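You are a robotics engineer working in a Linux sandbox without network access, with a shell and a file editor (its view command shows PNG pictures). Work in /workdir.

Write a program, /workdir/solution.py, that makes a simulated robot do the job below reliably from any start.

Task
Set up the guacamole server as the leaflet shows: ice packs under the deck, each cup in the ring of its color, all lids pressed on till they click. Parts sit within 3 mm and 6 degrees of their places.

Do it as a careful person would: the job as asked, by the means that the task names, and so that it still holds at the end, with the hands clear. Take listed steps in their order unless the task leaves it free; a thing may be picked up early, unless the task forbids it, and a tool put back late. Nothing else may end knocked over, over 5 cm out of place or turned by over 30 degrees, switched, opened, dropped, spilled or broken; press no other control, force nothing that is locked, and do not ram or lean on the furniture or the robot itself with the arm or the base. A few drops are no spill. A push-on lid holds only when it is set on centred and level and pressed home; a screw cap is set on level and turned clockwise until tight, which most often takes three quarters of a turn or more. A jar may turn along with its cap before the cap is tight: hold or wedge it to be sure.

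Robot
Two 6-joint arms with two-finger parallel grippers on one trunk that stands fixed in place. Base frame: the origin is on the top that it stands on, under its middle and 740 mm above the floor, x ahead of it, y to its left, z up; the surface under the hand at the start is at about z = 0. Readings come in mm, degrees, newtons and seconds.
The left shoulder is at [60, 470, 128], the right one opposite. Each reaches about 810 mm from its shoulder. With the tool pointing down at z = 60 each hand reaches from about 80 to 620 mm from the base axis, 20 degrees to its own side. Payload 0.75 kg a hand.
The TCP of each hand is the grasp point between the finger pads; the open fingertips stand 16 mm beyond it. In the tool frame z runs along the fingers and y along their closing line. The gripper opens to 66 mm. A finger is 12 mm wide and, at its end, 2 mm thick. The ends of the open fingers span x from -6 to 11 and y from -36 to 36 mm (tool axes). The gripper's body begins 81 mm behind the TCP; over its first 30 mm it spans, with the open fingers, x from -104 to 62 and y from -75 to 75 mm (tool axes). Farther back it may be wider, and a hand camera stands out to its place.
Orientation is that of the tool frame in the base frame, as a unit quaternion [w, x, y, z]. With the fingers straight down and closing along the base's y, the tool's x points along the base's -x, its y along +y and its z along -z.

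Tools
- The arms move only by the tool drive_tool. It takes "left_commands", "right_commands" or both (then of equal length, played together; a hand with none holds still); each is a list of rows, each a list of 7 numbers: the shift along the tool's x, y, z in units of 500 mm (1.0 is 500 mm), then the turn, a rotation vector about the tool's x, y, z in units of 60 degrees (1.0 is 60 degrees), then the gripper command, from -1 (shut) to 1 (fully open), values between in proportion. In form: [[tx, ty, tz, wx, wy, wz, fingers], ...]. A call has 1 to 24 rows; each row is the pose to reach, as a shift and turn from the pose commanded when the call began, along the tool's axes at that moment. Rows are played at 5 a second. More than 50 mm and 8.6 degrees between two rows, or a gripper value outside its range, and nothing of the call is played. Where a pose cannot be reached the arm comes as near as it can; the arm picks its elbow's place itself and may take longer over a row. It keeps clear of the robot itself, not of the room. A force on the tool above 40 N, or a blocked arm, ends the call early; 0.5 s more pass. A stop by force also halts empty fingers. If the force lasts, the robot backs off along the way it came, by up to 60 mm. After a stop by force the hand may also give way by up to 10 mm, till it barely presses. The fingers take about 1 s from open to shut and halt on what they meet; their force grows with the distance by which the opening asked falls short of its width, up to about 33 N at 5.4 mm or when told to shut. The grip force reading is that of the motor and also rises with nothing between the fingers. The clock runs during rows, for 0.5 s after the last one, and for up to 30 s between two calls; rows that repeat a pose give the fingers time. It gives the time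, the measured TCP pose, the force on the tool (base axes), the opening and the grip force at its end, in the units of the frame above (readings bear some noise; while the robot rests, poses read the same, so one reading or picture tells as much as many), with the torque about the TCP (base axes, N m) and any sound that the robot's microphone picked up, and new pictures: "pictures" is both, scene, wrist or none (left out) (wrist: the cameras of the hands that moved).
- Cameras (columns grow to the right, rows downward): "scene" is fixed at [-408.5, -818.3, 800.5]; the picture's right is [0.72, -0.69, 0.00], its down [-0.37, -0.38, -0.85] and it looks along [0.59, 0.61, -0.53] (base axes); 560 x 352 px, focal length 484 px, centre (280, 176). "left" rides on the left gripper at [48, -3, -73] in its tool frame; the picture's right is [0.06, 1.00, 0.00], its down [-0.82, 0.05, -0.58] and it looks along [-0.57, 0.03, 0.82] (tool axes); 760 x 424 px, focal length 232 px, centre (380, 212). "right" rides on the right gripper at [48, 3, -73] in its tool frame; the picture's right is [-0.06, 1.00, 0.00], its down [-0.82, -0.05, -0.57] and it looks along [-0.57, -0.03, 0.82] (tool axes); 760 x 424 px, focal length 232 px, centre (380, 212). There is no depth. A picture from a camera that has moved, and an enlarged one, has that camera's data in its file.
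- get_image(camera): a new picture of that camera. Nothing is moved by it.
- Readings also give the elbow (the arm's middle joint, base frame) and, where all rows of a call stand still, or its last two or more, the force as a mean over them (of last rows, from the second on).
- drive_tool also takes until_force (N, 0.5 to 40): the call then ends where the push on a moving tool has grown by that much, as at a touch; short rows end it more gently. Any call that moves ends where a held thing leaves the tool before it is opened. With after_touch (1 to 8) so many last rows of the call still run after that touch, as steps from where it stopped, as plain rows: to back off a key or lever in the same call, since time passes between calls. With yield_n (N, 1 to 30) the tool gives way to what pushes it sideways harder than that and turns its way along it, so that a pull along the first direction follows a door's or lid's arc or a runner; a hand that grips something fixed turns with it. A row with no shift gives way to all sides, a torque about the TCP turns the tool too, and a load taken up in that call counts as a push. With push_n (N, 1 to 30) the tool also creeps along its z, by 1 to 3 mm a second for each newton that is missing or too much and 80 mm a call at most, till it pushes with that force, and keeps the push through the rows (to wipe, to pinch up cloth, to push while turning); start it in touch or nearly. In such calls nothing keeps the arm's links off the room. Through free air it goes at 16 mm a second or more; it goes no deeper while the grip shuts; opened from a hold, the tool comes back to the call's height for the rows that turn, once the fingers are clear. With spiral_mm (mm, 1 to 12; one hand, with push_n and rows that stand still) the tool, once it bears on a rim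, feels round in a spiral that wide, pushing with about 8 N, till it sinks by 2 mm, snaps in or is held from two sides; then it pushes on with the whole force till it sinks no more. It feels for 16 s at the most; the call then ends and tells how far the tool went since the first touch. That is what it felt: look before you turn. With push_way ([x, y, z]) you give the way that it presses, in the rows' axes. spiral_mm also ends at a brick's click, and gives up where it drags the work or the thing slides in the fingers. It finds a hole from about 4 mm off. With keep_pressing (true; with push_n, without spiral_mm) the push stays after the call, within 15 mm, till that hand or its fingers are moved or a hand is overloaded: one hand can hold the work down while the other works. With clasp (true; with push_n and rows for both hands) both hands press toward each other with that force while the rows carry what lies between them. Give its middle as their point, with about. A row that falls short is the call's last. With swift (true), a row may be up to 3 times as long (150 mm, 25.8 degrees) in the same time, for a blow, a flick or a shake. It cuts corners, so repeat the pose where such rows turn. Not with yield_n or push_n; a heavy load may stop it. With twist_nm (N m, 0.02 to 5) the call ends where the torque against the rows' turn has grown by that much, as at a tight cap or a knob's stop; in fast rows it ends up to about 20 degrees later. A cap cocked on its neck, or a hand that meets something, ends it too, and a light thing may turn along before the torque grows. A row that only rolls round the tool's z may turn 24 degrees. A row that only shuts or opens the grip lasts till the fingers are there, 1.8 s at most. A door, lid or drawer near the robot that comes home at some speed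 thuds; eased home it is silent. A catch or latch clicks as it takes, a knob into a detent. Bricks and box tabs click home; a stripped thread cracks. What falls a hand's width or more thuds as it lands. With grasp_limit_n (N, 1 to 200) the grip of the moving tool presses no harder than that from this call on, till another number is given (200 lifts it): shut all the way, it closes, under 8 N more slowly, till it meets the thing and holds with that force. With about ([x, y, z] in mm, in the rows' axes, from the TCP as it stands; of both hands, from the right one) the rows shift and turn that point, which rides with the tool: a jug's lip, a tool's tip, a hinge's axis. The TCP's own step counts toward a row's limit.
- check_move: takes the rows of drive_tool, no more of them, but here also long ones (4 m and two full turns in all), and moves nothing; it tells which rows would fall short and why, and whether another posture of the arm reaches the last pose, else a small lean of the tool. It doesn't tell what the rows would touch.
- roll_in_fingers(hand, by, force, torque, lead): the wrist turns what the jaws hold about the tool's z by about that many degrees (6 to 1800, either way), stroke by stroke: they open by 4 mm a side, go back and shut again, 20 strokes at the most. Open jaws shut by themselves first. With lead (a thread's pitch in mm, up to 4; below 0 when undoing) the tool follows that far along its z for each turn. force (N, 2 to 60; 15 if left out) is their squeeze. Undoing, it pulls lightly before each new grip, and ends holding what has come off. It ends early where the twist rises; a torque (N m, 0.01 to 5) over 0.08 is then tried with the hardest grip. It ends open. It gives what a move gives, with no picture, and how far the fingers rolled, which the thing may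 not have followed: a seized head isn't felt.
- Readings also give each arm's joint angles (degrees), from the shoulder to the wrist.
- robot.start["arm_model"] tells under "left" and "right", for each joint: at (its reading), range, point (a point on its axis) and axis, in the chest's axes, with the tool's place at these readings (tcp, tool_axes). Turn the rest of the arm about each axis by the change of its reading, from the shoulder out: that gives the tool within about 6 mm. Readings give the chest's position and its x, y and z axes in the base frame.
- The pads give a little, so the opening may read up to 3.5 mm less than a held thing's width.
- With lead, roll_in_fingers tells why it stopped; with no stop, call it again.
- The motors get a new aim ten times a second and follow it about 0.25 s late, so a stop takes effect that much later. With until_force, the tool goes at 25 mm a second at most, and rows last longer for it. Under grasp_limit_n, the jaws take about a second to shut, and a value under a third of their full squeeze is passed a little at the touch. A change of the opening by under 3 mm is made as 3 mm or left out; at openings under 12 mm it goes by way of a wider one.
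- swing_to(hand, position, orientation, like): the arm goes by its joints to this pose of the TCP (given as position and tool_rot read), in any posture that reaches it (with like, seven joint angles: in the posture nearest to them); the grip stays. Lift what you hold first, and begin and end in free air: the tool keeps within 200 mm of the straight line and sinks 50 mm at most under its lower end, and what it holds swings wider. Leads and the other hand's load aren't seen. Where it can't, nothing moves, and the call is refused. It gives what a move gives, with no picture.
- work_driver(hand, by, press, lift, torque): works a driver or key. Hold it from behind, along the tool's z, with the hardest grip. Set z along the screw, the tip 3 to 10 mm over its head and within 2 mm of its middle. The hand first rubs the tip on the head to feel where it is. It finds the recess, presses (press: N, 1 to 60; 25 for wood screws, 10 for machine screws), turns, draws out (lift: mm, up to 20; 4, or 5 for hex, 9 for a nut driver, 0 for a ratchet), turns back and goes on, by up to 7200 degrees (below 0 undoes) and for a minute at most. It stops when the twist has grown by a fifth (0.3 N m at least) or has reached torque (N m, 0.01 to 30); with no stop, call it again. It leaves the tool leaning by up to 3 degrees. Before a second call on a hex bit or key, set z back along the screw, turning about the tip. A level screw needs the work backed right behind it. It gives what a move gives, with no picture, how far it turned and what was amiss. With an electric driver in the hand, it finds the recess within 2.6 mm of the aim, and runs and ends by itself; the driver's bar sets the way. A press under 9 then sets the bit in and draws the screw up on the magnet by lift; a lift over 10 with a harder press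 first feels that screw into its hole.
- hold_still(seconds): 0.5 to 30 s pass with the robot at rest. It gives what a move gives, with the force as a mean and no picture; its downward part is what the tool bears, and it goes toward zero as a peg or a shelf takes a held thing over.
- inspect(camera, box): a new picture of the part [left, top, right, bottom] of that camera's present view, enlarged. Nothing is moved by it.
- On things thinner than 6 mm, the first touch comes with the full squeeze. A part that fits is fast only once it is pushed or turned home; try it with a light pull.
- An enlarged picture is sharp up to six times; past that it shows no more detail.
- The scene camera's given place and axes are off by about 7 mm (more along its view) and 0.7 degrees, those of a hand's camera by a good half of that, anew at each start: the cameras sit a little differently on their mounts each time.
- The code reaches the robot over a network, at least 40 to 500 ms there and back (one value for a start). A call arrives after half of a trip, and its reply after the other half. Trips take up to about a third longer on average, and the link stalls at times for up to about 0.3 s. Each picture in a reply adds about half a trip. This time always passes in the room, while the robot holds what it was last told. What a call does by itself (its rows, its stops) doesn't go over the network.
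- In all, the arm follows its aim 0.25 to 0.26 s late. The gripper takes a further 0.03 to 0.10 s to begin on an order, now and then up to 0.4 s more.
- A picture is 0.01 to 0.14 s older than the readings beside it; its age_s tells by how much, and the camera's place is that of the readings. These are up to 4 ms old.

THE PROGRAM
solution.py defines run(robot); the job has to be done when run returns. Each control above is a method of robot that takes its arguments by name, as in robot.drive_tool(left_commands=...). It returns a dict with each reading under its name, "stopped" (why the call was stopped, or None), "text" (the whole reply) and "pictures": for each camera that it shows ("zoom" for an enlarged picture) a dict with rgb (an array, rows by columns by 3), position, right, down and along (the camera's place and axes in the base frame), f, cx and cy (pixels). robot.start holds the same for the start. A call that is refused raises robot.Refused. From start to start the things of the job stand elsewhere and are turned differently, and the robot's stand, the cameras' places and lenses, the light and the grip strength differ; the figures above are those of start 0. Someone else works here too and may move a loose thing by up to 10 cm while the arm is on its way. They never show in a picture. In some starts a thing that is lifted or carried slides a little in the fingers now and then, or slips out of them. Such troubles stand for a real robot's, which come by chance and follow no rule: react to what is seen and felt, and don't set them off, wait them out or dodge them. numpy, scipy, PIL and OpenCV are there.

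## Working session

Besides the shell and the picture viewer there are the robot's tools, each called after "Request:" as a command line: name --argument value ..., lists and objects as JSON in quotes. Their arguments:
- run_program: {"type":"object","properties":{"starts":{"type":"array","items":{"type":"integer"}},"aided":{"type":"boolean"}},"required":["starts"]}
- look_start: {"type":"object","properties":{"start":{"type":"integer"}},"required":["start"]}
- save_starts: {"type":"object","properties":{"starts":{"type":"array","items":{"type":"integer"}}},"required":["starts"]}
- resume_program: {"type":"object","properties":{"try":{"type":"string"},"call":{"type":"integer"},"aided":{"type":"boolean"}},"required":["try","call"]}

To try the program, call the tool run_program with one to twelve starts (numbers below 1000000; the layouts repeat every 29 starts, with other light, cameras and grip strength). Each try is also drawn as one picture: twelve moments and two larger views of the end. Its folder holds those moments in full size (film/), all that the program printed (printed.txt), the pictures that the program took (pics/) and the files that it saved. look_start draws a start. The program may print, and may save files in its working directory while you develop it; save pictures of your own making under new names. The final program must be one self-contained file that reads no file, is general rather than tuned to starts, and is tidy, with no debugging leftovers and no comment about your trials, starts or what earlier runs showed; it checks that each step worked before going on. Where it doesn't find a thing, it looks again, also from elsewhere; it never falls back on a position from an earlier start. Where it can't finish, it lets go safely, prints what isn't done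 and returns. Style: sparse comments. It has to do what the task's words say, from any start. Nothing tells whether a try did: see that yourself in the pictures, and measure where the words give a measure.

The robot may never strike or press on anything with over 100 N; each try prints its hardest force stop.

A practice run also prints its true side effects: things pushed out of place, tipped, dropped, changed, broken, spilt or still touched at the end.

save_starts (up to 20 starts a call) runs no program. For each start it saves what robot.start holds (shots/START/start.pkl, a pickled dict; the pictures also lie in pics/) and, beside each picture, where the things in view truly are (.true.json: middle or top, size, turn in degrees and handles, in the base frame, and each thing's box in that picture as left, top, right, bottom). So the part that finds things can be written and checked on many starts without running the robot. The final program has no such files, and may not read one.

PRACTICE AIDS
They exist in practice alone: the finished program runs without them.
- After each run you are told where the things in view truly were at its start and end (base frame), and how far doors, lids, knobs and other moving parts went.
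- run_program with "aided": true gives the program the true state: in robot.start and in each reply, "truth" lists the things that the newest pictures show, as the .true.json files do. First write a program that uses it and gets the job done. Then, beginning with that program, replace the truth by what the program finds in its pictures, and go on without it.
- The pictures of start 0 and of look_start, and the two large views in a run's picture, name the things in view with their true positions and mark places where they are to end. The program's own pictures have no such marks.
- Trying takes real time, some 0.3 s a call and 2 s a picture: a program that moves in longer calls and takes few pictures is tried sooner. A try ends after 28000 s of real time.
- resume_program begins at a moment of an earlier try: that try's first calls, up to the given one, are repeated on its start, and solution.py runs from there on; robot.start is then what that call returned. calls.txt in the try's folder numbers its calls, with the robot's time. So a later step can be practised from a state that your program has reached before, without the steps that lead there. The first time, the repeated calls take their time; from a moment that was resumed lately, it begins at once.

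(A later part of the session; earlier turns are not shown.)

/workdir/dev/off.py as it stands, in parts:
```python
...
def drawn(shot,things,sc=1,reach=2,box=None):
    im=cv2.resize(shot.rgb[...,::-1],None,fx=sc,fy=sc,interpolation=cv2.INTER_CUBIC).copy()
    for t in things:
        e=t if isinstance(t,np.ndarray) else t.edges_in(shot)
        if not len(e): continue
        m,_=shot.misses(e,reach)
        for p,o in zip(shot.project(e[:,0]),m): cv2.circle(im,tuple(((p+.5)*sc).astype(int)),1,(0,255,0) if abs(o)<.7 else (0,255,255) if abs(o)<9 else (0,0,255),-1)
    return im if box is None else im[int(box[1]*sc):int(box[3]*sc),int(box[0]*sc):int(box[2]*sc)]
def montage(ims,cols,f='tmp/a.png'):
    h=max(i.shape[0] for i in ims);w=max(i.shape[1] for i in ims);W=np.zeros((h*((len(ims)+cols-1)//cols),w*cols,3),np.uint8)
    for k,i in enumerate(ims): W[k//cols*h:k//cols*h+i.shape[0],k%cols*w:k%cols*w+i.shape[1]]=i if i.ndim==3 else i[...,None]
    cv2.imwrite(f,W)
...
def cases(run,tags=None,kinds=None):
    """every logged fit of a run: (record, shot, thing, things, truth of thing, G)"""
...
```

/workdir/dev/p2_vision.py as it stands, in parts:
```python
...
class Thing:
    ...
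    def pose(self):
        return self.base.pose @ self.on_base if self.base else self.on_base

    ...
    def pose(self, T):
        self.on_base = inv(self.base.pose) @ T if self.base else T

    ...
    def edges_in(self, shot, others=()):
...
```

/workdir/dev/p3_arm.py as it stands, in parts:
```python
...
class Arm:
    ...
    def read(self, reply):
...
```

```bash
cd /workdir && cat dev/dbg.py | head -120 && cat dev/seg.py
```

```text
# ---- development harness
import pickle, time, traceback, sys, copy
np.set_printoptions(precision=2, suppress=True, linewidth=220, legacy='1.25')
_OUT = None
_N = [0, 0.]
_TRUTH = []


def log(*a):
    print(f'[{_N[0]} {_N[1]:.0f}s]', *[round(float(x), 2) if isinstance(x, (float, np.floating)) else x for x in a], file=_OUT or sys.stdout, flush=True)


def truth(name, p):
    c = [t for t in _TRUTH if name in t['name']]
    if not c:
        return None
    t = min(c, key=lambda t: norm(np.array(t['centre'][:2]) - p[:2]))
    return t['centre'], t['yaw'], t['tilt'], t['foot_top_z']


_G = [np.eye(4)]
_NAMES = {'ice tub': 'tub', 'ice pack': 'pack', 'cup deck': 'deck', 'cup lid': 'lid'}
_MID = dict(tub=25, pack=10, deck=17.5, lid=10.5, cup=23); _MID['closed cup'] = 23


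def _true(thing, tr=None):
    p = apply(_G[0] @ thing.pose, _MID[thing.kind] * UP)
    c = [t for t in tr or _TRUTH if _NAMES.get(t['name'], t['name']) == thing.name.replace('closed ', '')]
    if not c: return p, None
    return p, min(c, key=lambda t: norm(t['centre'] - p))


def note(tag, job=None, shots=None, thing=None, share=None, before=None, arm=None, T=None):
    if tag == 'survey':
        _JOB[:] = [job]
        tr = [t for c in job.robot.calls for t in c['truth'] or []]
        pr = [(p, t['centre']) for p, t in (_true(x, tr) for x in job.things) if t]
        if pr:
            A, B = np.array(pr)[:, 0, :2], np.array(pr)[:, 1, :2]; a, b = A - A.mean(0), B - B.mean(0)
            R = turn(z=np.degrees(np.arctan2((a[:, 0] * b[:, 1] - a[:, 1] * b[:, 0]).sum(), (a * b).sum())))
            _G[0] = frame((*(B.mean(0) - R[:2, :2] @ A.mean(0)), 0), R); log('survey err', norm(a @ R[:2, :2].T - b, axis=1).round(1))
        log('survey', [(t.name, t.place.round().tolist(), round(support(t, shots, job.things), 2)) for t in job.things])
        for a in job.arms: log(a.errors)
        pickle.dump(([(a.errors, a.mount) for a in job.arms], [(t.kind, t.pose, t.colour) for t in job.things], job.clutter.heights, _G[0]), open('cal.pkl', 'wb'))
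    elif share is not None:
        p, t = _true(thing); d = offset(thing.pose, before)
        if tag == 'in hand': d = d @ np.kron(np.eye(2), thing.base.pose[:3, :3])
        log(' ', tag, thing.name, round(share, 2), d.round(1), *(('err', (p - t['centre']).round(1), 'tilt', t['tilt'], round(tilt_of(thing.pose), 1)) if t else ()))
        _FITS.append(dict(i=_N[0], tag=tag, share=share, k=job.things.index(thing) if thing in job.things else -1, before=before, things=[(t.kind, t.pose, t.colour) for t in job.things]))
    else:
        log(' ', tag, thing.name, offset(arm.pose, T).round(1), 'F', arm.force)


_FITS = []


_JOB = []
_SEEN = {}


def _watch(r, tr):
    if not _JOB or not tr: return
    job = _JOB[0]
    for thing in job.things:
        if thing.base in job.arms:
            a = copy.copy(thing.base); a.read(r)
            p = apply(_G[0] @ a.pose @ thing.on_base, _MID[thing.kind] * UP)
            c = [t for t in tr if _NAMES.get(t['name'], t['name']) == thing.name.replace('closed ', '')]
            if not c: continue
            t = min(c, key=lambda t: norm(t['centre'] - p))
            now = apply(inv(_G[0] @ a.pose), t['centre'])
            if thing not in _SEEN or norm(now - _SEEN[thing]) > 3.8:
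                log('   TRUE in hand' if thing not in _SEEN else '   TRUE SLIDE', thing.name, now.round(1), 'tilt', t['tilt'], t['centre'], 'w', a.width); _SEEN[thing] = now
        else:
            _SEEN.pop(thing, None)


class _Spy:
    def __init__(s, robot):
        s._r = robot; s.Refused = robot.Refused; s.calls = []
        s.start = s._keep('start', {}, robot.start)

    def _keep(s, name, k, r):
        r = dict(r); t = r.pop('truth', None)
        if t: _TRUTH[:] = t
        c = dict(r); c['truth'] = t; c['call'] = (name, k)
        c['pictures'] = {n: {a: b for a, b in p.items() if a != 'rgb'} for n, p in r.get('pictures', {}).items()}
        s.calls.append(c); _N[0] = len(s.calls) - 1; _N[1] = r.get('time_s', _N[1])
        _watch(r, t)
        for line in r['text'].split('\n'):
            if not line.startswith(('left', 'right', 'chest', 'time_s', 'stopped', 'taken', 'stops so far')) and 'times;' not in line: log('  TEXT', line)
        return r

    def __getattr__(s, name):
        return lambda **k: s._keep(name, k, getattr(s._r, name)(**k))


def _wrap(f):
    def run(robot):
        global _OUT
        _OUT = open('log.txt', 'w'); spy = _Spy(robot)
        try:
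            f(spy)
        except Exception:
            log(traceback.format_exc()); print('EXC', traceback.format_exc()[-300:])
        log('cpu', time.process_time())
        pickle.dump(_FITS, open('fits.pkl', 'wb'))
        pickle.dump(spy.calls, open('log.pkl', 'wb'))
    return run


run = _wrap(run)
import sys,re,pickle
run,a,b=sys.argv[1],int(sys.argv[2]),int(sys.argv[3]);names=sys.argv[4:]
L=pickle.load(open(f'/workdir/runs/{run}/log.pkl','rb'));lines=open(f'/workdir/runs/{run}/log.txt').read().splitlines()
import numpy as np
for i in range(a,b+1):
    r=L[i];h=[x[:-9] for x in r['call'][1] if x.endswith('commands')]
    if names and h:
        h=h[0];p=r[h+'_position'];o=[]
        for n in names:
            c=[t for t in r['truth'] or [] if n in t['name']]
            if c: t=min(c,key=lambda t:np.linalg.norm(np.subtract(t['centre'],p)));o.append(f"{n} {[int(x) for x in t['centre']]} y{t['yaw']:.0f} t{t['tilt']}")
        print(i,h[0],p,'F',r[h+'_ft_force'],'w',r[h+'_gripper_width'],*o)
    for l in lines:
        if l.startswith(f'[{i} '): print('   ',re.sub(' +',' ',l)[:200])
```

```bash
cd /workdir && grep -v "miss\|route" runs/042_start55/log.txt | awk '$1+0<340' | cut -c1-210 | sed 's/  */ /g' | head -150
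```

```text
[46 91s] sightings 83 [('red cup', 10), ('pack', 8), ('purple cup', 8), ('white cup', 8), ('purple ring', 7), ('red ring', 6), ('pack', 5), ('lid', 5), ('green ring', 5), ('lid', 4), ('yellow cup', 4), ('lid', 
[55 133s] survey err [0.3 0.7 1.5 0.4 1.8 0.8 2. 0.7 0.8 0.3 0.5 0.7 0.5 0.1]
[55 133s] survey [('tub', [319.0, -51.0], 0.73), ('deck', [238.0, 236.0], 0.92), ('pack', [516.0, 312.0], 0.99), ('pack', [482.0, 73.0], 0.96), ('lid', [248.0, -409.0], 0.79), ('lid', [204.0, -290.0], 0.94), ('
[55 133s] [ 0.83 -0.19 0.07 -2.64 -0.13 2.57 1.73 1.92 0.86 0.03 -0.03 0.08 0.09]
[55 133s] [-0.25 -0.62 0.13 0.76 -1.26 0.36 -1.71 -1.92 2.35 -0.31 0.29 0.02 -0.02]
[55 133s] plan pack [481.63 73.32] direct 92.75 best 39.68 ODD left 10.0 [ 90. 150.]
[57 141s] locate pack 1.0 [-0.1 -0.5 -0.4 0. 0. -0.1] err [ 0. -0.1 -0.4] tilt 0 0.0
[64 151s] gripped pack 51.5 [-0.38 0.11 -0.18 0.2 -0.05 0.08]
[65 153s] TRUE in hand pack [ 1.7 -0.2 14.7] tilt 0 [476.0, 77.0, 34.0] w 51.5
[66 154s] in hand pack 1.0 [-1.1 0.1 0.2 -0.4 -0.1 0. ] err [ 0.3 -0.5 -0.8] tilt 0 0.7
[74 171s] plan pack [ 90. 150.] direct 11.85 best 11.85 right 20.0 False
[77 181s] locate pack 1.0 [ 1.2 2.6 -1.6 0.1 0. 0.1] err [ 0.6 0.2 -1.6] tilt 0 0.1
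[84 192s] gripped pack 51.5 [-0.16 -0.08 -0.62 -0.2 0.04 -0.11]
[85 193s] TRUE in hand pack [ 2.5 0.3 14. ] tilt 1 [88.0, 151.0, 37.0] w 51.5
[86 194s] in hand pack 1.0 [-1.3 -0.1 0.8 -0. -0. -0.2] err [ 0.4 1.1 -2.2] tilt 1 0.7
[88 200s] in hand pack 0.97 [ 0.9 0. -0.8 -0.2 -0.2 0. ] err [ 0.7 -0.4 0.1] tilt 0 0.1
[88 200s] locate tub 1.0 [-3. -0.7 0.3 0. -0.1 0. ] err [-3.1 -0.4 0.3] tilt 0 0.1
[93 208s] down pack [ 1.1 0.8 2.5 0.1 -0. 0.3] F [ 0.1 -0.2 13.8]
[93 208s] rub [-1.06 -0.83 -2.54] [ 0.1 -0.2 13.8] 
[94 209s] rub [-1.12 -0.91 -2.55] [1.3 3.6 9.9] ODD
[95 209s] rub [-1.02 -0.76 -2.56] [4.9 8.8 1.4] 
[96 210s] rub [ 0.23 0.69 -2.87] [ 6.2 10.1 0.6] 
[97 212s] rub [-0.36 0.19 -2.93] [-3.1 -4.6 6.8] 
[98 213s] rub [ 0.24 1.04 -2.64] [ 6.3 10.4 2. ] 
[99 214s] rub [ 0.24 1.04 -2.64] [-3.8 -7.9 5.7] 
[100 215s] rub [-0.52 -0.95 -2.84] [-3.6 -9.1 7.2] 
[102 219s] ODD search base tub 1
[112 243s] locate tub 0.96 [ 3.1 0.7 -0.4 -0.2 -0.1 0.2] err [ 0. 0.4 -0. ] tilt 0 0.2
[115 252s] in hand pack 1.0 [ 0.9 0. -0.5 -0.4 3.1 0.2] err [ 0.5 -0.6 0.2] tilt 3 2.9
[115 252s] locate tub 1.0 [-4. -0.4 0.5 0.1 -0.1 -0.2] err [-4. -0.1 0.4] tilt 0 0.2
[120 259s] down pack [ 1.1 0.9 2.7 0.5 0.2 -0.3] F [ 1.6 2.9 14.3]
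[120 259s] rub [-1.02 -1.12 -2.72] [ 1.6 2.9 14.3] 
[123 264s] 
[125 268s] locate tub 0.97 [ 3.9 0. 0.2 -0.1 -0. -0.2] err [-0.1 0. 0.7] tilt 0 0.3
[125 268s] sits pack 1.0 [-3.8 1.3 2.5 0. 2.7 -0.4] err [-0.1 0.3 0.3] tilt 3 2.5
[125 268s] SITS pack 1.0 4.02 5.4 
[127 272s] locate tub 0.89 [ 0.2 -0.1 -0.2 -0.1 -0.3 0. ] err [-0.1 -0. 0.5] tilt 0 0.6
[127 272s] sits pack 1.0 [-4. 1.4 2.7 0.2 3.3 -0.3] err [-0. 0.3 0.5] tilt 3 2.7
[127 272s] SITS pack 1.0 4.26 5.9 ODD
[130 278s] locate tub 0.81 [-0.1 0.1 0. 0.1 0.1 0. ] err [-0.1 0. 0.5] tilt 0 0.5
[130 278s] sits pack 0.98 [-4. 1.4 2.7 0.1 3.3 -0.2] err [-0.1 0.4 0.3] tilt 3 2.8
[130 278s] SITS pack 0.98 4.25 5.93 ODD
[130 278s] TROUBLE the pack is not home
[139 296s] locate pack 1.0 [-0.2 0.3 -0.2 -0. -0.1 -0. ] err [-0.3 0.7 0.1] tilt 3 2.7
[139 296s] plan pack [ 313.63 -104.24] direct 8.4 best 8.4 right 10.0 False
[142 304s] locate pack 0.66 [ 0.3 -0.6 0.2 -0. -0.1 0. ] err [0. 0.1 0.3] tilt 3 2.6
[149 315s] gripped pack 51.5 [ 0.74 0.56 -0.05 -0.16 0.07 0.06]
[150 317s] TRUE in hand pack [ 0.7 0.6 15.3] tilt 3 [312.0, -104.0, 49.0] w 51.5
[151 318s] in hand pack 0.98 [-0.9 -0.1 -0.1 -0.2 -0.2 -0.1] err [ 0.3 -0.5 0.6] tilt 3 2.7
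[153 320s] in hand pack 0.98 [-0. -0. 0. 0. 0. 0.] err [ 0.3 -0.4 0.4] tilt 0 0.5
[153 320s] locate tub 0.77 [-3.7 0.3 -0. 0.1 0. 0.4] err [-3.8 0.3 0.5] tilt 0 0.5
[158 327s] down pack [ 1.1 -0.4 2.6 0.2 -0.2 0.2] F [-1.2 -1.5 15.1]
[158 327s] rub [-1.18 0.29 -2.62] [-1.2 -1.5 15.1] 
[159 328s] rub [-1.18 -0.01 -2.63] [ 0.1 -3. 11.1] ODD
[160 329s] rub [-1.15 -0.05 -2.75] [7.7 7.7 4.5] 
[161 330s] rub [-0.21 0.8 -2.56] [8.1 9. 3.9] 
[162 331s] rub [-0.61 -0.01 -2.66] [ -7. -10.7 7.9] 
[163 332s] rub [ 2.29 -1.63 -2.55] [6.6 5.9 1.9] 
[164 334s] rub [ 2.28 -1.68 -2.66] [0.1 2.7 1.5] 
[165 335s] rub [ 1.04 -1.17 -2.84] [-7.8 -7.2 6.3] 
[167 338s] ODD search base tub 1
[176 362s] locate tub 0.24 [ 1.4 0.5 -0.4 0.1 -0.4 -0.2] err [-2.6 0.7 0.2] tilt 0 0.9
[176 362s] locate tub 0.54 [ 2.5 0.6 -1.5 -0. -2.2 -0.3] err [-2.3 0.9 -0.9] tilt 0 2.7
[176 362s] locate2 tub 0.78 [ 3.8 0.6 -1. -0.1 0.4 -0.2] err [ 0.1 0.9 -0.5] tilt 0 0.2
[179 371s] in hand pack 0.98 [ 0.6 -0. 0.1 0. 3. 0. ] err [ 1. -0.1 0.3] tilt 3 3.0
[179 371s] locate tub 0.79 [-1.7 -1.4 -0. 0. 0. -0. ] err [-1.6 -0.5 -0.5] tilt 0 0.2
[184 378s] down pack [ 1. 0.8 3.3 0.2 -0.2 0.1] F [-3.4 -2.8 12.2]
[184 378s] rub [-1.04 -0.89 -3.33] [-3.4 -2.8 12.2] 
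[185 380s] rub [-1.05 -0.94 -3.34] [4.3 4.1 8.5] ODD
[186 380s] rub [-1.02 -0.98 -3.46] [8. 8.5 4.4] 
[187 381s] rub [ 0.17 0.88 -3.66] [ 7.5 10.3 2.4] 
[188 382s] rub [ 0.17 0.88 -3.56] [-5.5 -7.9 5.5] 
[189 384s] rub [ 0.18 0.92 -3.55] [3. 3. 2.9] 
[190 384s] rub [ 0.18 0.92 -3.55] [-6.1 -8. 5.4] 
[191 386s] rub [-0.43 -0.24 -3.43] [-4.9 -9. 6.2] 
[193 389s] ODD search base tub 2
[203 413s] locate tub 0.77 [ 1.8 1.4 0.1 -0. -0.1 0. ] err [ 0.2 1. -0.4] tilt 0 0.3
[206 422s] in hand pack 0.97 [ 0.7 -0. 0. 0.2 2.9 -0. ] err [ 1.1 -0.8 0.3] tilt 3 2.8
[206 422s] locate tub 1.0 [-2.2 -1.4 -0. 0. 0. 0. ] err [-2. -0.4 -0.4] tilt 0 0.3
[211 429s] down pack [-0.1 0.5 3.4 0.4 -0. 0.3] F [ 1.8 2.9 13.4]
[211 429s] rub [ 0.12 -0.63 -3.39] [ 1.8 2.9 13.4] 
[214 434s] 
[216 438s] locate tub 1.0 [ 1.9 0.6 0.6 0. -0.1 -0.1] err [-0.2 0.2 0.2] tilt 0 0.3
[216 438s] sits pack 1.0 [-4.1 -1.4 2.6 -0.5 2.9 0.1] err [-0.4 -0.1 -0. ] tilt 3 2.7
[216 438s] SITS pack 1.0 4.33 5.87 
[218 442s] locate tub 0.97 [ 0.2 0. -0. -0.2 -0.3 -0. ] err [-0.1 0.3 0.2] tilt 0 0.7
[218 442s] sits pack 1.0 [-4.3 -1.3 2.9 0.2 3.9 0.2] err [-0.2 -0.1 0.5] tilt 3 3.3
[218 442s] SITS pack 1.0 4.46 6.85 ODD
[221 448s] locate tub 0.85 [-0. 0.1 0.1 0.1 -0. -0. ] err [-0.2 0.3 0.3] tilt 0 0.6
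[221 448s] sits pack 1.0 [-4.3 -1.3 2.6 -0.6 3.7 0.2] err [-0.3 0.1 0.1] tilt 3 3.3
[221 448s] SITS pack 1.0 4.46 6.63 ODD
[221 448s] TROUBLE the pack is not home
[230 466s] locate pack 1.0 [-0.1 0.5 0.2 0. -0.2 0.1] err [-0.5 0.6 0.4] tilt 3 3.1
[230 466s] plan pack [ 313.38 -106.49] direct 9.92 best 9.92 right 10.0 False
[233 474s] locate pack 1.0 [ 0.2 -0.7 0. 0. -0.2 -0.1] err [-0.3 -0.1 0.4] tilt 3 3.0
[240 485s] gripped pack 51.5 [-0.45 0.29 -1.01 -0. 0.17 -0.26]
[241 487s] TRUE in hand pack [ 0.6 -0.2 14.6] tilt 3 [312.0, -107.0, 50.0] w 51.5
[242 488s] in hand pack 0.95 [-0.8 0. 0.1 -0.7 -0.5 -0.1] err [1.1 0.1 0.6] tilt 3 2.8
[244 490s] in hand pack 0.97 [ 0. 0. 0. -0.1 -0. -0. ] err [ 0.4 -0.3 -0.1] tilt 1 0.7
[244 490s] locate tub 0.21 [-1.6 -0.3 -0. -0.1 -0. 0.5] err [-1.8 0.1 0.3] tilt 0 0.7
[244 490s] ODD search base tub 0
[254 514s] locate tub 0.8 [ 0. 0.7 -0.6 0. 0.2 0. ] err [-0. 1. -0.3] tilt 0 0.5
[257 523s] in hand pack 0.95 [ 0.3 0. 0. -0.2 0. -0. ] err [ 0.5 -0.3 -0.2] tilt 0 0.3
[257 523s] locate tub 0.86 [-2.6 -1.7 -0. 0.1 0. 0.3] err [-2.6 -0.7 -0.3] tilt 0 0.4
[262 531s] down pack [ 0.9 -0.1 3.2 0.4 0.2 0.2] F [ 2.6 2.1 16.6]
[262 531s] rub [-0.88 -0. -3.24] [ 2.6 2.1 16.6] 
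[263 532s] rub [-0.93 -0.05 -3.25] [ 4.3 2.8 15.9] ODD
[264 533s] rub [-0.88 -0.05 -3.24] [7. 6.6 7. ] 
[265 534s] rub [-1. -0.03 -3.47] [8.5 8.2 5.1] 
[266 535s] rub [-1.1 -0.33 -3.37] [-4.5 -8.3 6.5] 
[267 536s] rub [ 0.17 -0.14 -3.46] [8.1 8.9 4.1] 
[268 537s] rub [ 0.26 -0.09 -3.47] [7.1 8.4 4.3] 
[269 538s] rub [-0.08 -1.1 -3.16] [-2.8 -7.6 6. ] 
[271 542s] ODD search base tub 1
[281 566s] locate tub 0.83 [ 2.8 1.3 0.1 0. 0. -0.1] err [ 0.1 0.6 -0.3] tilt 0 0.4
[284 575s] in hand pack 1.0 [ 0.3 -0.1 0.1 0.3 3.1 0.2] err [ 0.5 -0.4 0.4] tilt 3 2.8
[284 575s] locate tub 0.83 [-2.7 -1.1 -0. 0. 0. 0. ] err [-2.6 -0.5 -0.3] tilt 0 0.4
[289 582s] down pack [ 1.1 2.1 6.2 0.4 -0. 0.1] F [ 2.1 1.8 19. ]
[289 582s] rub [-1.1 -2.3 -6.21] [ 2.1 1.8 19. ] 
[290 584s] rub [-1.16 -2.38 -6.24] [7.2 9.7 4.6] ODD
[291 585s] rub [ 0.97 1.11 -3.41] [7.5 9.4 3.2] 
[292 585s] rub [ 1. 1.06 -3.42] [0.2 1.9 2.7] 
[293 587s] rub [ 0.52 0.65 -3.41] [-6.2 -8.1 5.2] 
[294 588s] rub [ 0.48 0.66 -3.41] [7.1 7.2 4. ] 
[295 589s] rub [ 0.38 0.56 -3.41] [-6.4 -6.7 6.1] 
[296 590s] rub [-1.83 -1.74 -3.52] [-6.9 -9.7 5.7] 
[298 594s] ODD search base tub 2
[308 618s] locate tub 0.96 [ 2.6 0.6 0.1 -0.1 0. -0. ] err [ 0.1 0.1 -0.2] tilt 0 0.4
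[311 627s] in hand pack 0.97 [ 0.5 -0.1 0.1 0.2 2.9 0.1] err [ 0.9 -0.7 0.3] tilt 3 2.6
[311 627s] locate tub 0.93 [-2.6 -1. -0. 0. 0. -0.1] err [-2.5 -1. -0.2] tilt 0 0.3
[316 634s] down pack [ 1.1 0.6 3.2 0.6 -0.2 0.1] F [ 4.4 4.7 15.6]
[316 634s] rub [-1.18 -0.8 -3.17] [ 4.4 4.7 15.6] 
[319 639s] 
[321 643s] locate tub 1.0 [ 2.4 0.5 0.6 0.1 -0.1 -0. ] err [-0.2 -0.5 0.4] tilt 0 0.4
[321 643s] sits pack 1.0 [-2.4 -1. 2.4 -0.1 2.5 0.3] err [ 0.4 -0.4 -0.1] tilt 3 2.2
[321 643s] SITS pack 1.0 2.62 5.04 
[323 647s] locate tub 0.93 [ 0.2 -0. -0. -0.1 -0.3 -0. ] err [-0.1 -0.4 0.4] tilt 0 0.7
[323 647s] sits pack 1.0 [-2.6 -0.9 2.8 0.7 3.7 0.5] err [ 0.5 -0.5 0.5] tilt 3 3.1
[323 647s] SITS pack 1.0 2.81 6.49 ODD
[326 653s] locate tub 0.89 [-0. 0. 0.1 0. 0.1 -0. ] err [-0.1 -0.4 0.5] tilt 0 0.6
[326 653s] sits pack 0.99 [-2.7 -0.7 2.6 2.1 3.7 0.5] err [ 0.5 -0.5 0.3] tilt 3 3.7
[326 653s] SITS pack 0.99 2.76 7.02 ODD
[326 653s] TROUBLE the pack is not home
[335 671s] locate pack 0.81 [-0. 0.5 0.2 -0.1 -0.2 -0. ] err [ 0.4 -0. 0.5] tilt 3 3.5
[335 671s] plan pack [ 315.26 -106.63] direct 11.6 best 11.6 right 10.0 False
[338 679s] locate pack 0.84 [ 0. -0.1 0.4 -0. -0.3 -0. ] err [ 0.4 -0.2 0.8] tilt 3 3.2
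[345 689s] gripped pack 51.5 [ 0.23 -0.09 -1.36 -0. 0.26 0.02]
[346 691s] TRUE in hand pack [ 0.6 -0.4 13.7] tilt 3 [315.0, -107.0, 52.0] w 51.5
[347 692s] in hand pack 0.98 [-1.2 -0.5 0.4 1.4 -0.6 0.5] err [ 0.6 -0.6 0.4] tilt 3 2.4
[350 701s] in hand pack 1.0 [ 0.2 0. -0. 0.2 -0.1 -0. ] err [0.8 0.3 0.4] tilt 1 0.4
```

```bash
cd /workdir && cat dev/off.py && cat dev/p2_vision.py
```

```text
# offline helpers: exec(open('dev/off.py').read())
import os;os.environ['OPENBLAS_NUM_THREADS']='1'
import pickle,glob,json,sys,time
for _f in ['p1_base','p2_vision','p2b_spot','p3_arm','p4_task']:
    if os.path.exists(f'/workdir/dev/{_f}.py'): exec(compile(open(f'/workdir/dev/{_f}.py').read(),_f,'exec'))
np.set_printoptions(precision=2,suppress=True,linewidth=220,legacy='1.25')
def log(*a): print(*a)
def note(*a,**k): pass
def load(run):
    L=pickle.load(open(run+'/log.pkl','rb'));fs=sorted(glob.glob(run+'/pics/*.png'),key=lambda f:(int(f.split('/')[-1].split('_')[0]),f));k=0
    for r in L:
        for n in sorted(r['pictures']):
            if 'rgb' not in r['pictures'][n]:
                r['pictures'][n]['file']=fs[k];r['pictures'][n]['rgb']=cv2.imread(fs[k])[...,::-1].copy();k+=1
    return L
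class FakeRobot:
    def __init__(s,L): s.start=L[0]
def true_things(tr):
    out=[]
    for t in tr:
        n=t['name'];kind={'ice tub':'tub','ice pack':'pack','cup deck':'deck','cup lid':'lid'}.get(n,'cup' if n.endswith(' cup') else None)
        if kind: out.append(Thing(kind,flat(*t['centre'][:2],t['foot_top_z'][0],t['yaw']),n.split()[0] if kind=='cup' else None))
    return out
def all_truth(L):
    out=[]
    for r in L:
        for t in r.get('truth') or []:
            if not any(o['name']==t['name'] and norm(np.subtract(o['centre'],t['centre']))<20 for o in out): out.append(t)
    return out
def shots_of(L,mount=True):
    arms={h:Arm(FakeRobot(L),h) for h in('left','right')};shots=[]
    for i,r in enumerate(L):
        for h,a in arms.items():
            if h+'_position' in r: a.read(r)
            p=r['pictures'].get(h)
            if 'zoom' in r['pictures'] and r.get('call',(0,{}))[1].get('camera')==h: p=r['pictures']['zoom']
            if p is not None:
                s=Shot(a,p);s.i=i;s.rgb=p['rgb'];shots.append(s)
                if i==0 and mount: fit_mount(s)
    return list(arms.values()),shots
def drawn(shot,things,sc=1,reach=2,box=None):
    im=cv2.resize(shot.rgb[...,::-1],None,fx=sc,fy=sc,interpolation=cv2.INTER_CUBIC).copy()
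    for t in things:
        e=t if isinstance(t,np.ndarray) else t.edges_in(shot)
        if not len(e): continue
        m,_=shot.misses(e,reach)
        for p,o in zip(shot.project(e[:,0]),m): cv2.circle(im,tuple(((p+.5)*sc).astype(int)),1,(0,255,0) if abs(o)<.7 else (0,255,255) if abs(o)<9 else (0,0,255),-1)
    return im if box is None else im[int(box[1]*sc):int(box[3]*sc),int(box[0]*sc):int(box[2]*sc)]
def montage(ims,cols,f='tmp/a.png'):
    h=max(i.shape[0] for i in ims);w=max(i.shape[1] for i in ims);W=np.zeros((h*((len(ims)+cols-1)//cols),w*cols,3),np.uint8)
    for k,i in enumerate(ims): W[k//cols*h:k//cols*h+i.shape[0],k%cols*w:k%cols*w+i.shape[1]]=i if i.ndim==3 else i[...,None]
    cv2.imwrite(f,W)
def with_cal(run,st):
    L=load(run);arms,shots=shots_of(L,False);c=pickle.load(open(f'tmp/cal{st}.pkl','rb'))
    for a,(e,m) in zip(arms,c[0]): a.errors,a.mount=e,m
    for s in shots:
        s.update();r=L[s.i]['pictures'];s.name=(r.get('zoom') or r[s.arm.hand])['file'].split('/')[-1][:-4]
    return L,arms,{s.name:s for s in shots},[Thing(*t) for t in c[1]]
def ray(s,u): return unit(s.pose[:3,:3]@np.append((np.array(u)-s.centre)/s.f,1))
def at_z(s,u,z): d=ray(s,u);return s.pose[:3,3]+d*(z-s.pose[2,3])/d[2]

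def cases(run,tags=None,kinds=None):
    """every logged fit of a run: (record, shot, thing, things, truth of thing, G)"""
    L=pickle.load(open(run+'/log.pkl','rb'));fs=sorted(glob.glob(run+'/pics/*.png'),key=lambda f:(int(f.split('/')[-1].split('_')[0]),f));k=0
    for r in L:
        for n in sorted(r['pictures']): r['pictures'][n]['file']=fs[k];k+=1
    cal=pickle.load(open(run+'/cal.pkl','rb'));G=cal[3]
    arms={h:Arm(FakeRobot(L),h) for h in('left','right')}
    for a,(e,m) in zip(arms.values(),cal[0]): a.errors,a.mount=e,m
    def shot(i):
        r=L[i];h=[h for h in arms if h in r['pictures']][0];a=arms[h];a.read(r if h+'_position' in r else L[i-1]);p=dict(r['pictures'][h]);p['rgb']=cv2.imread(p['file'])[...,::-1].copy()
        s=Shot(a,p);s.i=i;s.rgb=p['rgb'];s.tool=a.pose;return s
    for i in [i for i,r in enumerate(L) if r['pictures'] and i][:16]: shot(i)
    for f in pickle.load(open(run+'/fits.pkl','rb')):
        things=[Thing(*t) for t in f['things']];th=things[f['k']]
        if f['k']<0 or tags and f['tag'] not in tags or kinds and th.kind not in kinds: continue
        i=max(j for j in range(f['i']+1) if L[j]['pictures'])
        p=apply(G@th.pose,MID[th.kind]*UP);c=[t for t in L[i]['truth'] or [] if NAMES.get(t['name'],t['name'])==th.name.replace('closed ','')]
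        t=dict(min(c,key=lambda t:norm(t['centre']-p))) if c else None
        if t: t['mid']=apply(inv(G),t['centre'])
        f['run']=run[5:8]+run[14:];f['L']=L;f['G']=G;f['shot']=shot
        yield f,shot(i),th,things,t
NAMES={'ice tub':'tub','ice pack':'pack','cup deck':'deck','cup lid':'lid'};MID=dict(tub=25,pack=10,deck=17.5,lid=10.5,cup=23);MID['closed cup']=23
def crop(s,th,others=(),size=380,text='',pad=15,dots=True):
    px=s.project(th.hull());lo=np.maximum(px.min(0)-pad,0);hi=np.minimum(px.max(0)+pad,s.rgb.shape[1::-1]);sc=size/max(hi-lo)
    im=drawn(s,[th.edges_in(s,others)] if dots else [],sc,box=(*lo,*hi)).copy();cv2.putText(im,text,(2,12),0,.42,(255,0,255),1);return im
def survey_shots(run,n=18):
    f=next(cases(run))[0];L=f['L'];return [f['shot'](i) for i in [i for i,r in enumerate(L) if r['pictures'] and i][:n-2]],[Thing(*t) for t in pickle.load(open(run+'/cal.pkl','rb'))[1]]
def resumed_shots(run,base):
    """all wrist shots of a resumed run by call number, with the logged fits"""
    L=pickle.load(open(run+'/log.pkl','rb'));fs=sorted(glob.glob(run+'/pics/*.png'),key=lambda f:(int(f.split('/')[-1].split('_')[0]),f))
    arms={s.arm.hand:s.arm for s in survey_shots(base)[0]};n=sum(len(r['pictures']) for r in L[1:]);fs=iter(fs[len(fs)-n:]);out={}
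    for i,r in list(enumerate(L))[1:]:
        for h in r['pictures']:
            a=arms[h];a.read(r if h+'_position' in r else L[i-1]);p=dict(r['pictures'][h],rgb=cv2.imread(next(fs))[...,::-1].copy());s=out[i]=Shot(a,p);s.i=i;s.rgb=p['rgb'];s.truth=r['truth']
    return out,pickle.load(open(run+'/fits.pkl','rb')),pickle.load(open(base+'/cal.pkl','rb'))[3]
# ---------------------------------------------------------------- pictures

FINGER_HULLS = [np.array([(8.5, 0, 16), (8.5, 2.5, 16), (-2, 0, 16), (-28, 7, -57), (19, 24, -33), (19, 6, -38)]),
                np.array([(25, 7, -44), (25, 25, -42), (25.5, 29, -47), (22, 30, -56), (15, 34, -69), (-28, 7, -57),
                          (-20, 7, -72)])]
# hue, its tolerance, least and greatest saturation
HUES = {'red': (1, 9, .35, 1), 'brown': (18, 7, .22, 1), 'yellow': (44, 7, .42, 1), 'green': (100, 35, .22, 1),
        'blue': (212, 8, .35, 1), 'purple': (298, 38, .12, 1), 'cream': (48, 15, .05, .26)}


def camera_pose(picture):
    U, _, V = np.linalg.svd(np.column_stack([picture['right'], picture['down'], picture['along']]))
    return frame(picture['position'], U @ V)


def sample(image, pixels, how=cv2.INTER_LINEAR):
    return cv2.remap(image, np.clip(pixels, -9, 9999).astype(np.float32), None, how)


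def blur(image, sigma):
    return cv2.GaussianBlur(image.astype(np.float32), (0, 0), sigma)


class Shot:
    """A picture of a hand camera, with the posture it was taken in."""

    def __init__(self, arm, picture):
        self.arm, self.q, self.width = arm, arm.q, arm.width
        self.f, self.centre = picture['f'], np.array([picture['cx'], picture['cy']]) - 0.5
        self.image = blur(np.asarray(picture['rgb']), 0.7)
        self.update()
        shades = self.image[self.free > 0][::5]
        light = np.median(shades[shades.min(1) >= np.percentile(shades.min(1), 60)], axis=0)
        arm.casts.append(light / light.mean())
        self.white = np.median(arm.casts[:9], axis=0) * light.mean()

    @property
    def balanced(self):
        """The picture with the table's shade as 1; an overexposed channel counts as the brightest."""
        shades = np.float32(self.image / self.white)
        return np.where(self.image > 249, shades.max(2, keepdims=True), shades)

    def colours(self):
        hue, saturation, value = cv2.split(cv2.cvtColor(self.balanced, cv2.COLOR_RGB2HSV))
        masks = {name: (abs(wrap(hue - middle)) < spread) & (saturation > least) & (saturation <= most)
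                 for name, (middle, spread, least, most) in HUES.items()}
        masks['cream'] &= value > 0.5
        masks.update(grey=(saturation < 0.06) & (value > 0.6), white=(saturation < 0.1) & (value > 0.8),
                     dark=(saturation < 0.2) & (value < 0.68))
        masks['edge'] = np.hypot(*np.gradient(np.log(blur(self.image.mean(2), 1.2) + 10))) > 0.013
        masks['plain'] = masks['grey'] & ~masks['edge']
        masks['light'] = (saturation < 0.2) & (value > 0.55)
        masks['even'] = masks['light'] & ~masks['edge']
        shaped = np.uint8((saturation < 0.26) & (value > 0.45) & ~masks['plain'])
        masks['pale'] = (blur(shaped, 4) > 0.45) & (saturation < 0.26) & (value > 0.35)
        return masks

    def update(self):
        self.pose = self.arm.camera_at(self.q)
        fingers = np.zeros(self.image.shape[:2], np.uint8)
        for side, hull in itertools.product((-1, 1), FINGER_HULLS):
            corners = self.project((hull + [0, self.width / 2, 0]) * [1, side, 1], self.arm.mount)
            cv2.fillConvexPoly(fingers, cv2.convexHull(np.clip(corners, -9000, 9000).astype(np.int32)), 1)
        self.free = cv2.erode(1 - fingers, np.ones((7, 7)), borderValue=0)

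    def project(self, points, pose=None):
        pose = self.pose if pose is None else pose
        seen = (points - pose[:3, 3]) @ pose[:3, :3]
        return seen[..., :2] / np.maximum(seen[..., 2:], 1) * self.f + self.centre

    def shows(self, points):
        return sample(self.free, self.project(points)[None], cv2.INTER_NEAREST)[0] > 0

    def across(self, edges):
        """Pixels of the edge points, and unit steps across the edges toward their inside."""
        points, along, inward = edges[:, 0], edges[:, 1], edges[:, 2]
        pixels = self.project(points)
        normals = unit(self.project(points + 0.2 * along) - pixels)[:, ::-1] * [-1, 1]
        sides = ((self.project(points + 0.2 * inward) - pixels) * normals).sum(1)
        return pixels, normals * np.where(sides < 0, -1, 1)[:, None]

    def misses(self, edges, reach, least=8):
        """For each edge point: pixels to the edge in the picture (nan if none), and pixels per mm of shift."""
        pixels, normals = self.across(edges)
        steps = np.arange(-reach - 1.5, reach + 1.51, 0.5)
        lines = pixels[:, None] + steps[:, None] * normals[:, None]
        aside = (normals[:, ::-1] * [-1, 1])[:, None]
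        shades = sum(sample(self.image, lines + k * aside, cv2.INTER_CUBIC) for k in (-1, 0, 1)) / 3
        strength = norm(shades[:, 4:] - shades[:, :-4], axis=2)
        level = np.einsum('nkc,nc->nk', np.log(abs(shades) / self.white + 0.08), edges[:, 3])
        coloured = (edges[:, 3].any(1) & (edges[:, 3].sum(1) == 0))[:, None]
        fitting = (level[:, 4:] - level[:, :-4] >= 0.07 * coloured) & ((level[:, 4:] > 0.17) | ~coloured)
        fitting &= sample(self.free, lines[:, 2:-2], cv2.INTER_NEAREST) > 0
        inner = strength[:, 1:-1]
        peaks = (inner >= strength[:, :-2]) & (inner > strength[:, 2:]) & fitting[:, 1:-1]
        score = peaks * (inner > least) * np.sqrt(inner)
        score = score * np.exp(-0.5 * (steps[3:-3] / reach) ** 2)
        best = score.argmax(1)
        a, b, c = (strength[np.arange(len(best)), best + k] for k in range(3))
        miss = steps[best + 3] + 0.25 * (a - c) / np.minimum(a - 2 * b + c, -1e-6)
        rates = ((self.project(edges[:, :1] + 0.01 * np.eye(3)) - pixels[:, None]) * normals[:, None]).sum(2) * 100
        return np.where(score.max(1) > 0, miss, np.nan), rates


# ---------------------------------------------------------------- the parts and their outlines

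SIZES = {'tub': (230, 166, 50), 'deck': (230, 166, 12), 'pack': (52, 130, 20), 'cup': (57, 57, 46), 'lid': (64, 64, 9),
         'closed cup': (64, 64, 48)}
RADII = {'tub': 140, 'deck': 142, 'pack': 70, 'cup': 29, 'lid': 32, 'closed cup': 32, 'ring': 33, 'blob': 30}
LID_ON_CUP = 39
RINGS = {'purple': (72, 46), 'red': (-72, 46), 'green': (0, 46), 'white': (72, -33), 'yellow': (-72, -33)}
TINTS = {'purple': (0, -1, 1), 'red': (2, -1, -1), 'green': (-1, 2, -1), 'white': (0, 0, 0), 'yellow': (1, 1, -2)}
BODY_COLOURS = {'tub': 'brown', 'pack': 'blue'}
DARKER = (-1, -1, -1)
FINGER_EDGES = [((8.73, 2.78, 15.37), (16.97, 20.11, -24.99), (-1, 0, 0), 16),
                ((4.81, -0.06, 16.12), (-0.04, -0.12, 15.99), (0, 1, 0), 3),
                ((-2.34, 0.29, 12.46), (-24.68, 6.54, -48.61), (0, 1, 0), 16),
                ((24.87, 17.44, -42.7), (25.0, 23.42, -42.24), (-1, 0, -1), 5),
                ((16.45, 7.68, -55.16), (7.14, 7.52, -55.23), (0, 0, -1), 6),
                ((9.29, 7.4, -41.41), (7.11, 6.26, -30.06), (1, 1, 0), 6)]


def edge_points(points, along, inward, contrast):
    """For each point of an edge: place, direction, way to the inside, and how the colour changes that way."""
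    return np.stack(np.broadcast_arrays(points, along, inward, contrast), axis=1)


def line(a, b, inward, count, contrast):
    return edge_points(np.linspace(a, b, count), unit(np.subtract(b, a)), inward, contrast)


def circle(centre, radius, count, contrast):
    angles = np.linspace(0, 2 * np.pi, count, endpoint=False)
    out = np.column_stack([np.cos(angles), np.sin(angles), 0 * angles])
    return edge_points(centre + radius * out, np.cross(UP, out), -out, contrast)


def arc(z, radius, contrast, eye, low=-np.inf, high=np.inf):
    """A circle, as far as the slant of the view is in that range; above zero it is seen from over its inside."""
    edges = circle((0, 0, z), radius, 48, contrast)
    rays = eye - edges[:, 0]
    slant = (rays * edges[:, 2]).sum(1) / rays[:, 2]
    return edges[(slant > low) & (slant < high)]


def flanks(heights, radii, contrast, eye):
    """The two straight edges of a round body that is seen from its side."""
    if norm(eye[:2]) < max(abs(eye[2]), 40):
        return []
    spread = np.degrees(np.arccos(radii[0] / norm(eye[:2])))
    outs = [turn(z=bearing(eye) + side * spread)[:, 0] for side in (-1, 1)]
    return [line(*(np.outer(radii, out) + np.outer(heights, UP)), -out, 4, contrast) for out in outs]


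def knob_outline(z, eye):
    """A lid is clear but for its knob."""
    return np.vstack([arc(z + 20.4, 8.05, (0, 0, 0), eye), arc(z + 9, 7, (0, 0, 0), eye, high=-0.35)])


def box_outline(half, top, rounding, eye, contrast):
    sides = []
    for k, sign in itertools.product((0, 1), (-1, 1)):
        out, along = sign * np.eye(3)[k], (half[1 - k] - 10) * np.eye(3)[1 - k]
        if eye @ out < half[k]:
            axis = (half[k] - rounding) * out + (top - rounding) * UP
            normal = unit((eye - axis) @ UP * out - (eye - axis) @ out * UP)
            middle = axis + rounding * normal
            sides.append(line(middle - along, middle + along, -normal, 24, contrast))
    return np.vstack(sides)


def placed(T, edges):
    edges = edges.copy()
    edges[:, :3] = edges[:, :3] @ T[:3, :3].T
    edges[:, 0] += T[:3, 3]
    return edges


class Thing:
    """A part; the origin of its pose is the middle of its foot."""

    def __init__(self, kind, pose, colour=None):
        self.kind, self.colour = kind, colour
        self.base, self.on_base = None, pose

    @property
    def name(self):
        return f'{self.colour} {self.kind}' if self.colour else self.kind

    @property
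    def radius(self):
        return RADII[self.kind] + 30 * self.tipped

    @property
    def tipped(self):
        return self.pose[2, 2] < 0.97

    @property
    def pose(self):
        return self.base.pose @ self.on_base if self.base else self.on_base

    @pose.setter
    def pose(self, T):
        self.on_base = inv(self.base.pose) @ T if self.base else T

    def ride_on(self, base):
        """From now on the part moves with that part or arm; with None it stands free."""
        self.base, self.pose = base, self.pose

    @property
    def place(self):
        return self.pose[:2, 3]

    def outline(self, eye):
        if self.kind == 'tub':
            return box_outline((115.1, 83.1), 49.8, 1, eye, (0, -1, -1))
        if self.kind == 'pack':
            return box_outline((26, 65), 20, 2.5, eye, (-1, 0, 1))
        if self.kind == 'deck':
            rings = [circle((*RINGS[colour], 12), 33, 32, np.add(TINTS[colour], 0.3)) for colour in RINGS]
            return np.vstack(rings + [box_outline((114.8, 82.8), 12, 0, eye, DARKER)])
        if self.kind == 'lid':
            return knob_outline(0, eye)
        tint = np.multiply(TINTS[self.colour], 3)
        lifted = self.pose[2, 3] > 10
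        edges = [arc(26.3, 28.3, tint, eye, -0.28, 0)]
        if lifted or self.colour != 'white':  # a white rim does not show against the table
            edges.append(arc(45.8, 28.3, tint, eye, low=0))
        if lifted:
            edges.append(arc(1, 19.8, tint, eye, high=-0.45))
        if self.tipped:
            edges += flanks((28, 38), (28.3, 28.3), tint, eye) + flanks((3, 16), (20.4, 22.8), tint, eye)
        if self.kind == 'closed cup':
            edges += [knob_outline(LID_ON_CUP, eye)] * int(eye[2] > 30)
        elif eye[2] > 60 and (lifted or norm(eye) < 200 or self.colour == 'white'):
            edges.append(arc(46, 25.7, DARKER, eye, high=0.7))
        return np.vstack(edges)

    def hull(self, margin=0.):
        """Points round the part's foot and top."""
        *half, top = SIZES[self.kind] / np.array([2, 2, 1])
        ring = circle((0, 0, 0), 1, 32, DARKER)[:, 0]
        if self.kind in SYMMETRY:
            ring /= abs(ring).max(1, keepdims=True)
        ring[:, :2] *= np.add(half, margin)
        return apply(self.pose, np.vstack([ring, ring + top * UP]))

    def gap(self, points):
        """About how far the points are outside the part."""
        x, y, z = np.moveaxis(apply(inv(self.pose), points), -1, 0)
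        out = np.hypot(x, y)

        def block(half_x, half_y, top, middle=0):
            return np.max([abs(x) - half_x, abs(y - middle) - half_y, z - top], axis=0)

        if self.kind == 'tub':
            gap = np.maximum(block(115, 83, 50), -block(111, 79, 500))
        elif self.kind == 'deck':
            holes = np.max([25 - np.hypot(x - u, y - v) for u, v in RINGS.values()], axis=0)
            gap = np.minimum(np.max([block(115, 83, 12), holes, 8 - z], axis=0), block(6, 23, 35, -32))
        elif self.kind == 'pack':
            gap = block(26, 65, 20)
        elif self.kind == 'cup':
            gap = np.maximum(out - np.where(z > 26, 28.3, 22), z - 46)
        else:
            top = SIZES[self.kind][2]
            gap = np.minimum(np.maximum(out - 32, z - top), np.maximum(out - 8, z - top - 12))
        return np.maximum(gap, -z)

    def edges_in(self, shot, others=()):
        eye = shot.pose[:3, 3]
        edges = placed(self.pose, self.outline(apply(inv(self.pose), eye)))
        edges = edges[shot.shows(edges[:, 0])]
        for other in others:
            if other is not self and norm(other.place - self.place) < other.radius + self.radius + 40:
                rays = edges[:, :1] + np.arange(3, 120, 2.5)[:, None] * unit(eye - edges[:, :1])
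                edges = edges[(other.gap(rays) > 0.8).all(1)]
        return edges


# ---------------------------------------------------------------- fitting

def equations(shot, edges, reach, about, least=8):
    """Weighted linear equations for the shift and turn that bring the edges onto the picture's."""
    if not len(edges):
        return np.zeros((0, 6)), np.zeros(0)
    miss, rates = shot.misses(edges, reach, least)
    found = ~np.isnan(miss)
    rows = np.hstack([rates, np.radians(np.cross(edges[:, 0] - about, rates))])[found]
    weights = 1 / np.sqrt(1 + (miss[found] * 4 / reach) ** 2) / 0.7
    return rows * weights[:, None], miss[found] * weights


def support(thing, shots, others=()):
    """The share of the part's outline that the pictures bear out; a box needs that of its sides and of its ends."""
    hits, sideways = [], []
    for shot in shots:
        edges = thing.edges_in(shot, others)
        if len(edges):
            hit = abs(shot.misses(edges, 2)[0]) < 1
            if thing.kind in BODY_COLOURS:
                pixels, normals = shot.across(edges)
                hit &= sample(np.uint8(shot.colours[BODY_COLOURS[thing.kind]]), (pixels - 5 * normals)[None])[0] == 0
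            hits.extend(hit)
            sideways.extend(abs(edges[:, 1] @ thing.pose[:3, :2]) > 0.7)
    share = sum(hits) / max(len(hits), 14)
    if share and thing.kind in SYMMETRY:
        share = min(share, *(np.float32(hits) @ sideways + 2) / (np.sum(sideways, axis=0) + 2))
    return share


def fit(thing, shots, spread, others=(), pivot=None, reaches=(9, 7, 5, 4, 3, 2, 2)):
    """Moves the part onto its edges in the pictures; spread tells how freely, in the pivot's axes."""
    pivot = thing.pose if pivot is None else pivot
    on_pivot, axes, step = inv(pivot) @ thing.pose, np.kron(np.eye(2), pivot[:3, :3]), np.zeros(6)
    prior = axes @ np.diag(np.array(spread, float) ** -2) @ axes.T
    for reach in reaches:
        parts = [equations(shot, thing.edges_in(shot, others), reach, pivot[:3, 3] + step[:3]) for shot in shots]
        A, b = np.vstack([rows for rows, _ in parts]), np.concatenate([miss for _, miss in parts])
        step += np.linalg.solve(A.T @ A + prior, A.T @ b - prior @ step)
        thing.pose = nudged(pivot, step) @ on_pivot
    return support(thing, shots, others)


def fit_mount(shot):
    """Finds where the camera sits on the hand from the outline of the open fingers."""
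    arm, half = shot.arm, np.array([0, shot.width / 2, 0])
    edges = np.vstack([line((a + half) * side, (b + half) * side, inward * side, count, DARKER)
                       for a, b, inward, count in FINGER_EDGES for side in np.array([[1, 1, 1], [1, -1, 1]])])
    shot.pose, shot.free = arm.mount, np.ones_like(shot.free)
    shifts = np.array(list(itertools.product(np.arange(-10.5, 11, 1.5), repeat=3)))
    pixels, normals = shot.project(edges[:, 0] + shifts[:, None]), shot.across(edges)[1]
    dark = blur(np.clip((85 - shot.image.max(2)) / 30, 0, 1), 3)
    score = (sample(dark, pixels + 4 * normals) - sample(dark, pixels - 4 * normals)).sum(1)
    step = np.append(shifts[score.argmax()], [0, 0, 0])
    prior = np.diag(np.array([4, 4, 4, .3, .3, .3]) ** -2)
    for reach in (9, 6, 4, 3, 2, 2):
        A, b = equations(shot, placed(nudged(frame(), step), edges), reach, step[:3], 50)
        step += np.linalg.solve(A.T @ A + prior, A.T @ b - prior @ step)
    arm.mount = inv(nudged(frame(), step)) @ arm.mount
    shot.update()


ERROR_SPREAD = np.array([1, 1, 1, 3, 3, 3, 7, 7, 2, .4, .4, .3, .3])
SHOT_SPREAD = np.array([.2, .2, .2, .06, .06, .06])


def adjust(arms, shots, things, measure, loose=30.):
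    """One least-squares step for the arms' errors and the places of things that stand on the table."""
    size = len(ERROR_SPREAD)
    prior = np.concatenate([np.tile(ERROR_SPREAD, len(arms)), np.full(3 * len(things), loose)]) ** -2
    H = np.diag(prior)
    g = -prior * np.concatenate([arm.errors for arm in arms] + [np.zeros(3 * len(things))])
    for shot in shots:
        arm, eye = shot.arm, shot.pose[:3, 3]
        blocks = [measure(shot, thing) for thing in things]
        A, b = np.vstack([rows for rows, _ in blocks]), np.concatenate([miss for _, miss in blocks])
        J, first = np.zeros((len(b), len(g))), size * arms.index(arm)
        J[:, first:first + size] = -A @ np.array([offset(arm.camera_at(shot.q, arm.errors + e), shot.pose)
                                                  for e in 0.01 * np.eye(size)]).T * 100
        row = 0
        for k, (thing, (rows, _)) in enumerate(zip(things, blocks)):
            spin = rows[:, 5] + np.radians(np.cross(eye - thing.pose[:3, 3], rows[:, :3])[:, 2])
            first = size * len(arms) + 3 * k
            J[row:row + len(rows), first:first + 3] = np.column_stack([rows[:, :2], spin])
            row += len(rows)
        slack = J.T @ A @ inv(A.T @ A + np.diag(SHOT_SPREAD ** -2)) @ A.T
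        H += (J.T - slack) @ J
        g += (J.T - slack) @ b
    step = np.linalg.solve(H, g)
    for arm, change in zip(arms, step[:size * len(arms)].reshape(-1, size)):
        arm.errors = arm.errors + change
    for thing, (x, y, yaw) in zip(things, step[size * len(arms):].reshape(-1, 3)):
        thing.pose = nudged(thing.pose, np.array([x, y, 0, 0, 0, yaw]))
    for shot in shots:
        shot.pose = shot.arm.camera_at(shot.q)
```

```bash
cd /workdir && rm -f tmp/a.png && cat > tmp/u1.py <<'E'
exec(open('dev/off.py').read())
ims=[]
for f,s,th,things,t in cases('runs/042_start55',('locate',),('tub',)):
    if f['i'] in (88,125):
        print(f['i'],f['share'],th.pose[:3,3],t['mid'],s.pose[:3,3],s.q)
        ims.append(drawn(s,[th.edges_in(s,things)],1.6))
montage(ims,1)
E
python tmp/u1.py
```

```text
88 1.0 [316.39 -51.26   0.33] [319.42 -50.91  25.  ] [250.1  -99.4  115.51] [ 63.15  18.09 100.12 -22.92  56.77  76.26]
125 0.96875 [319.37 -50.95   0.69] [319.42 -50.91  25.  ] [ 283.05 -139.32  202.46] [55.49 18.71 82.92 -0.91 79.62  0.13]
```

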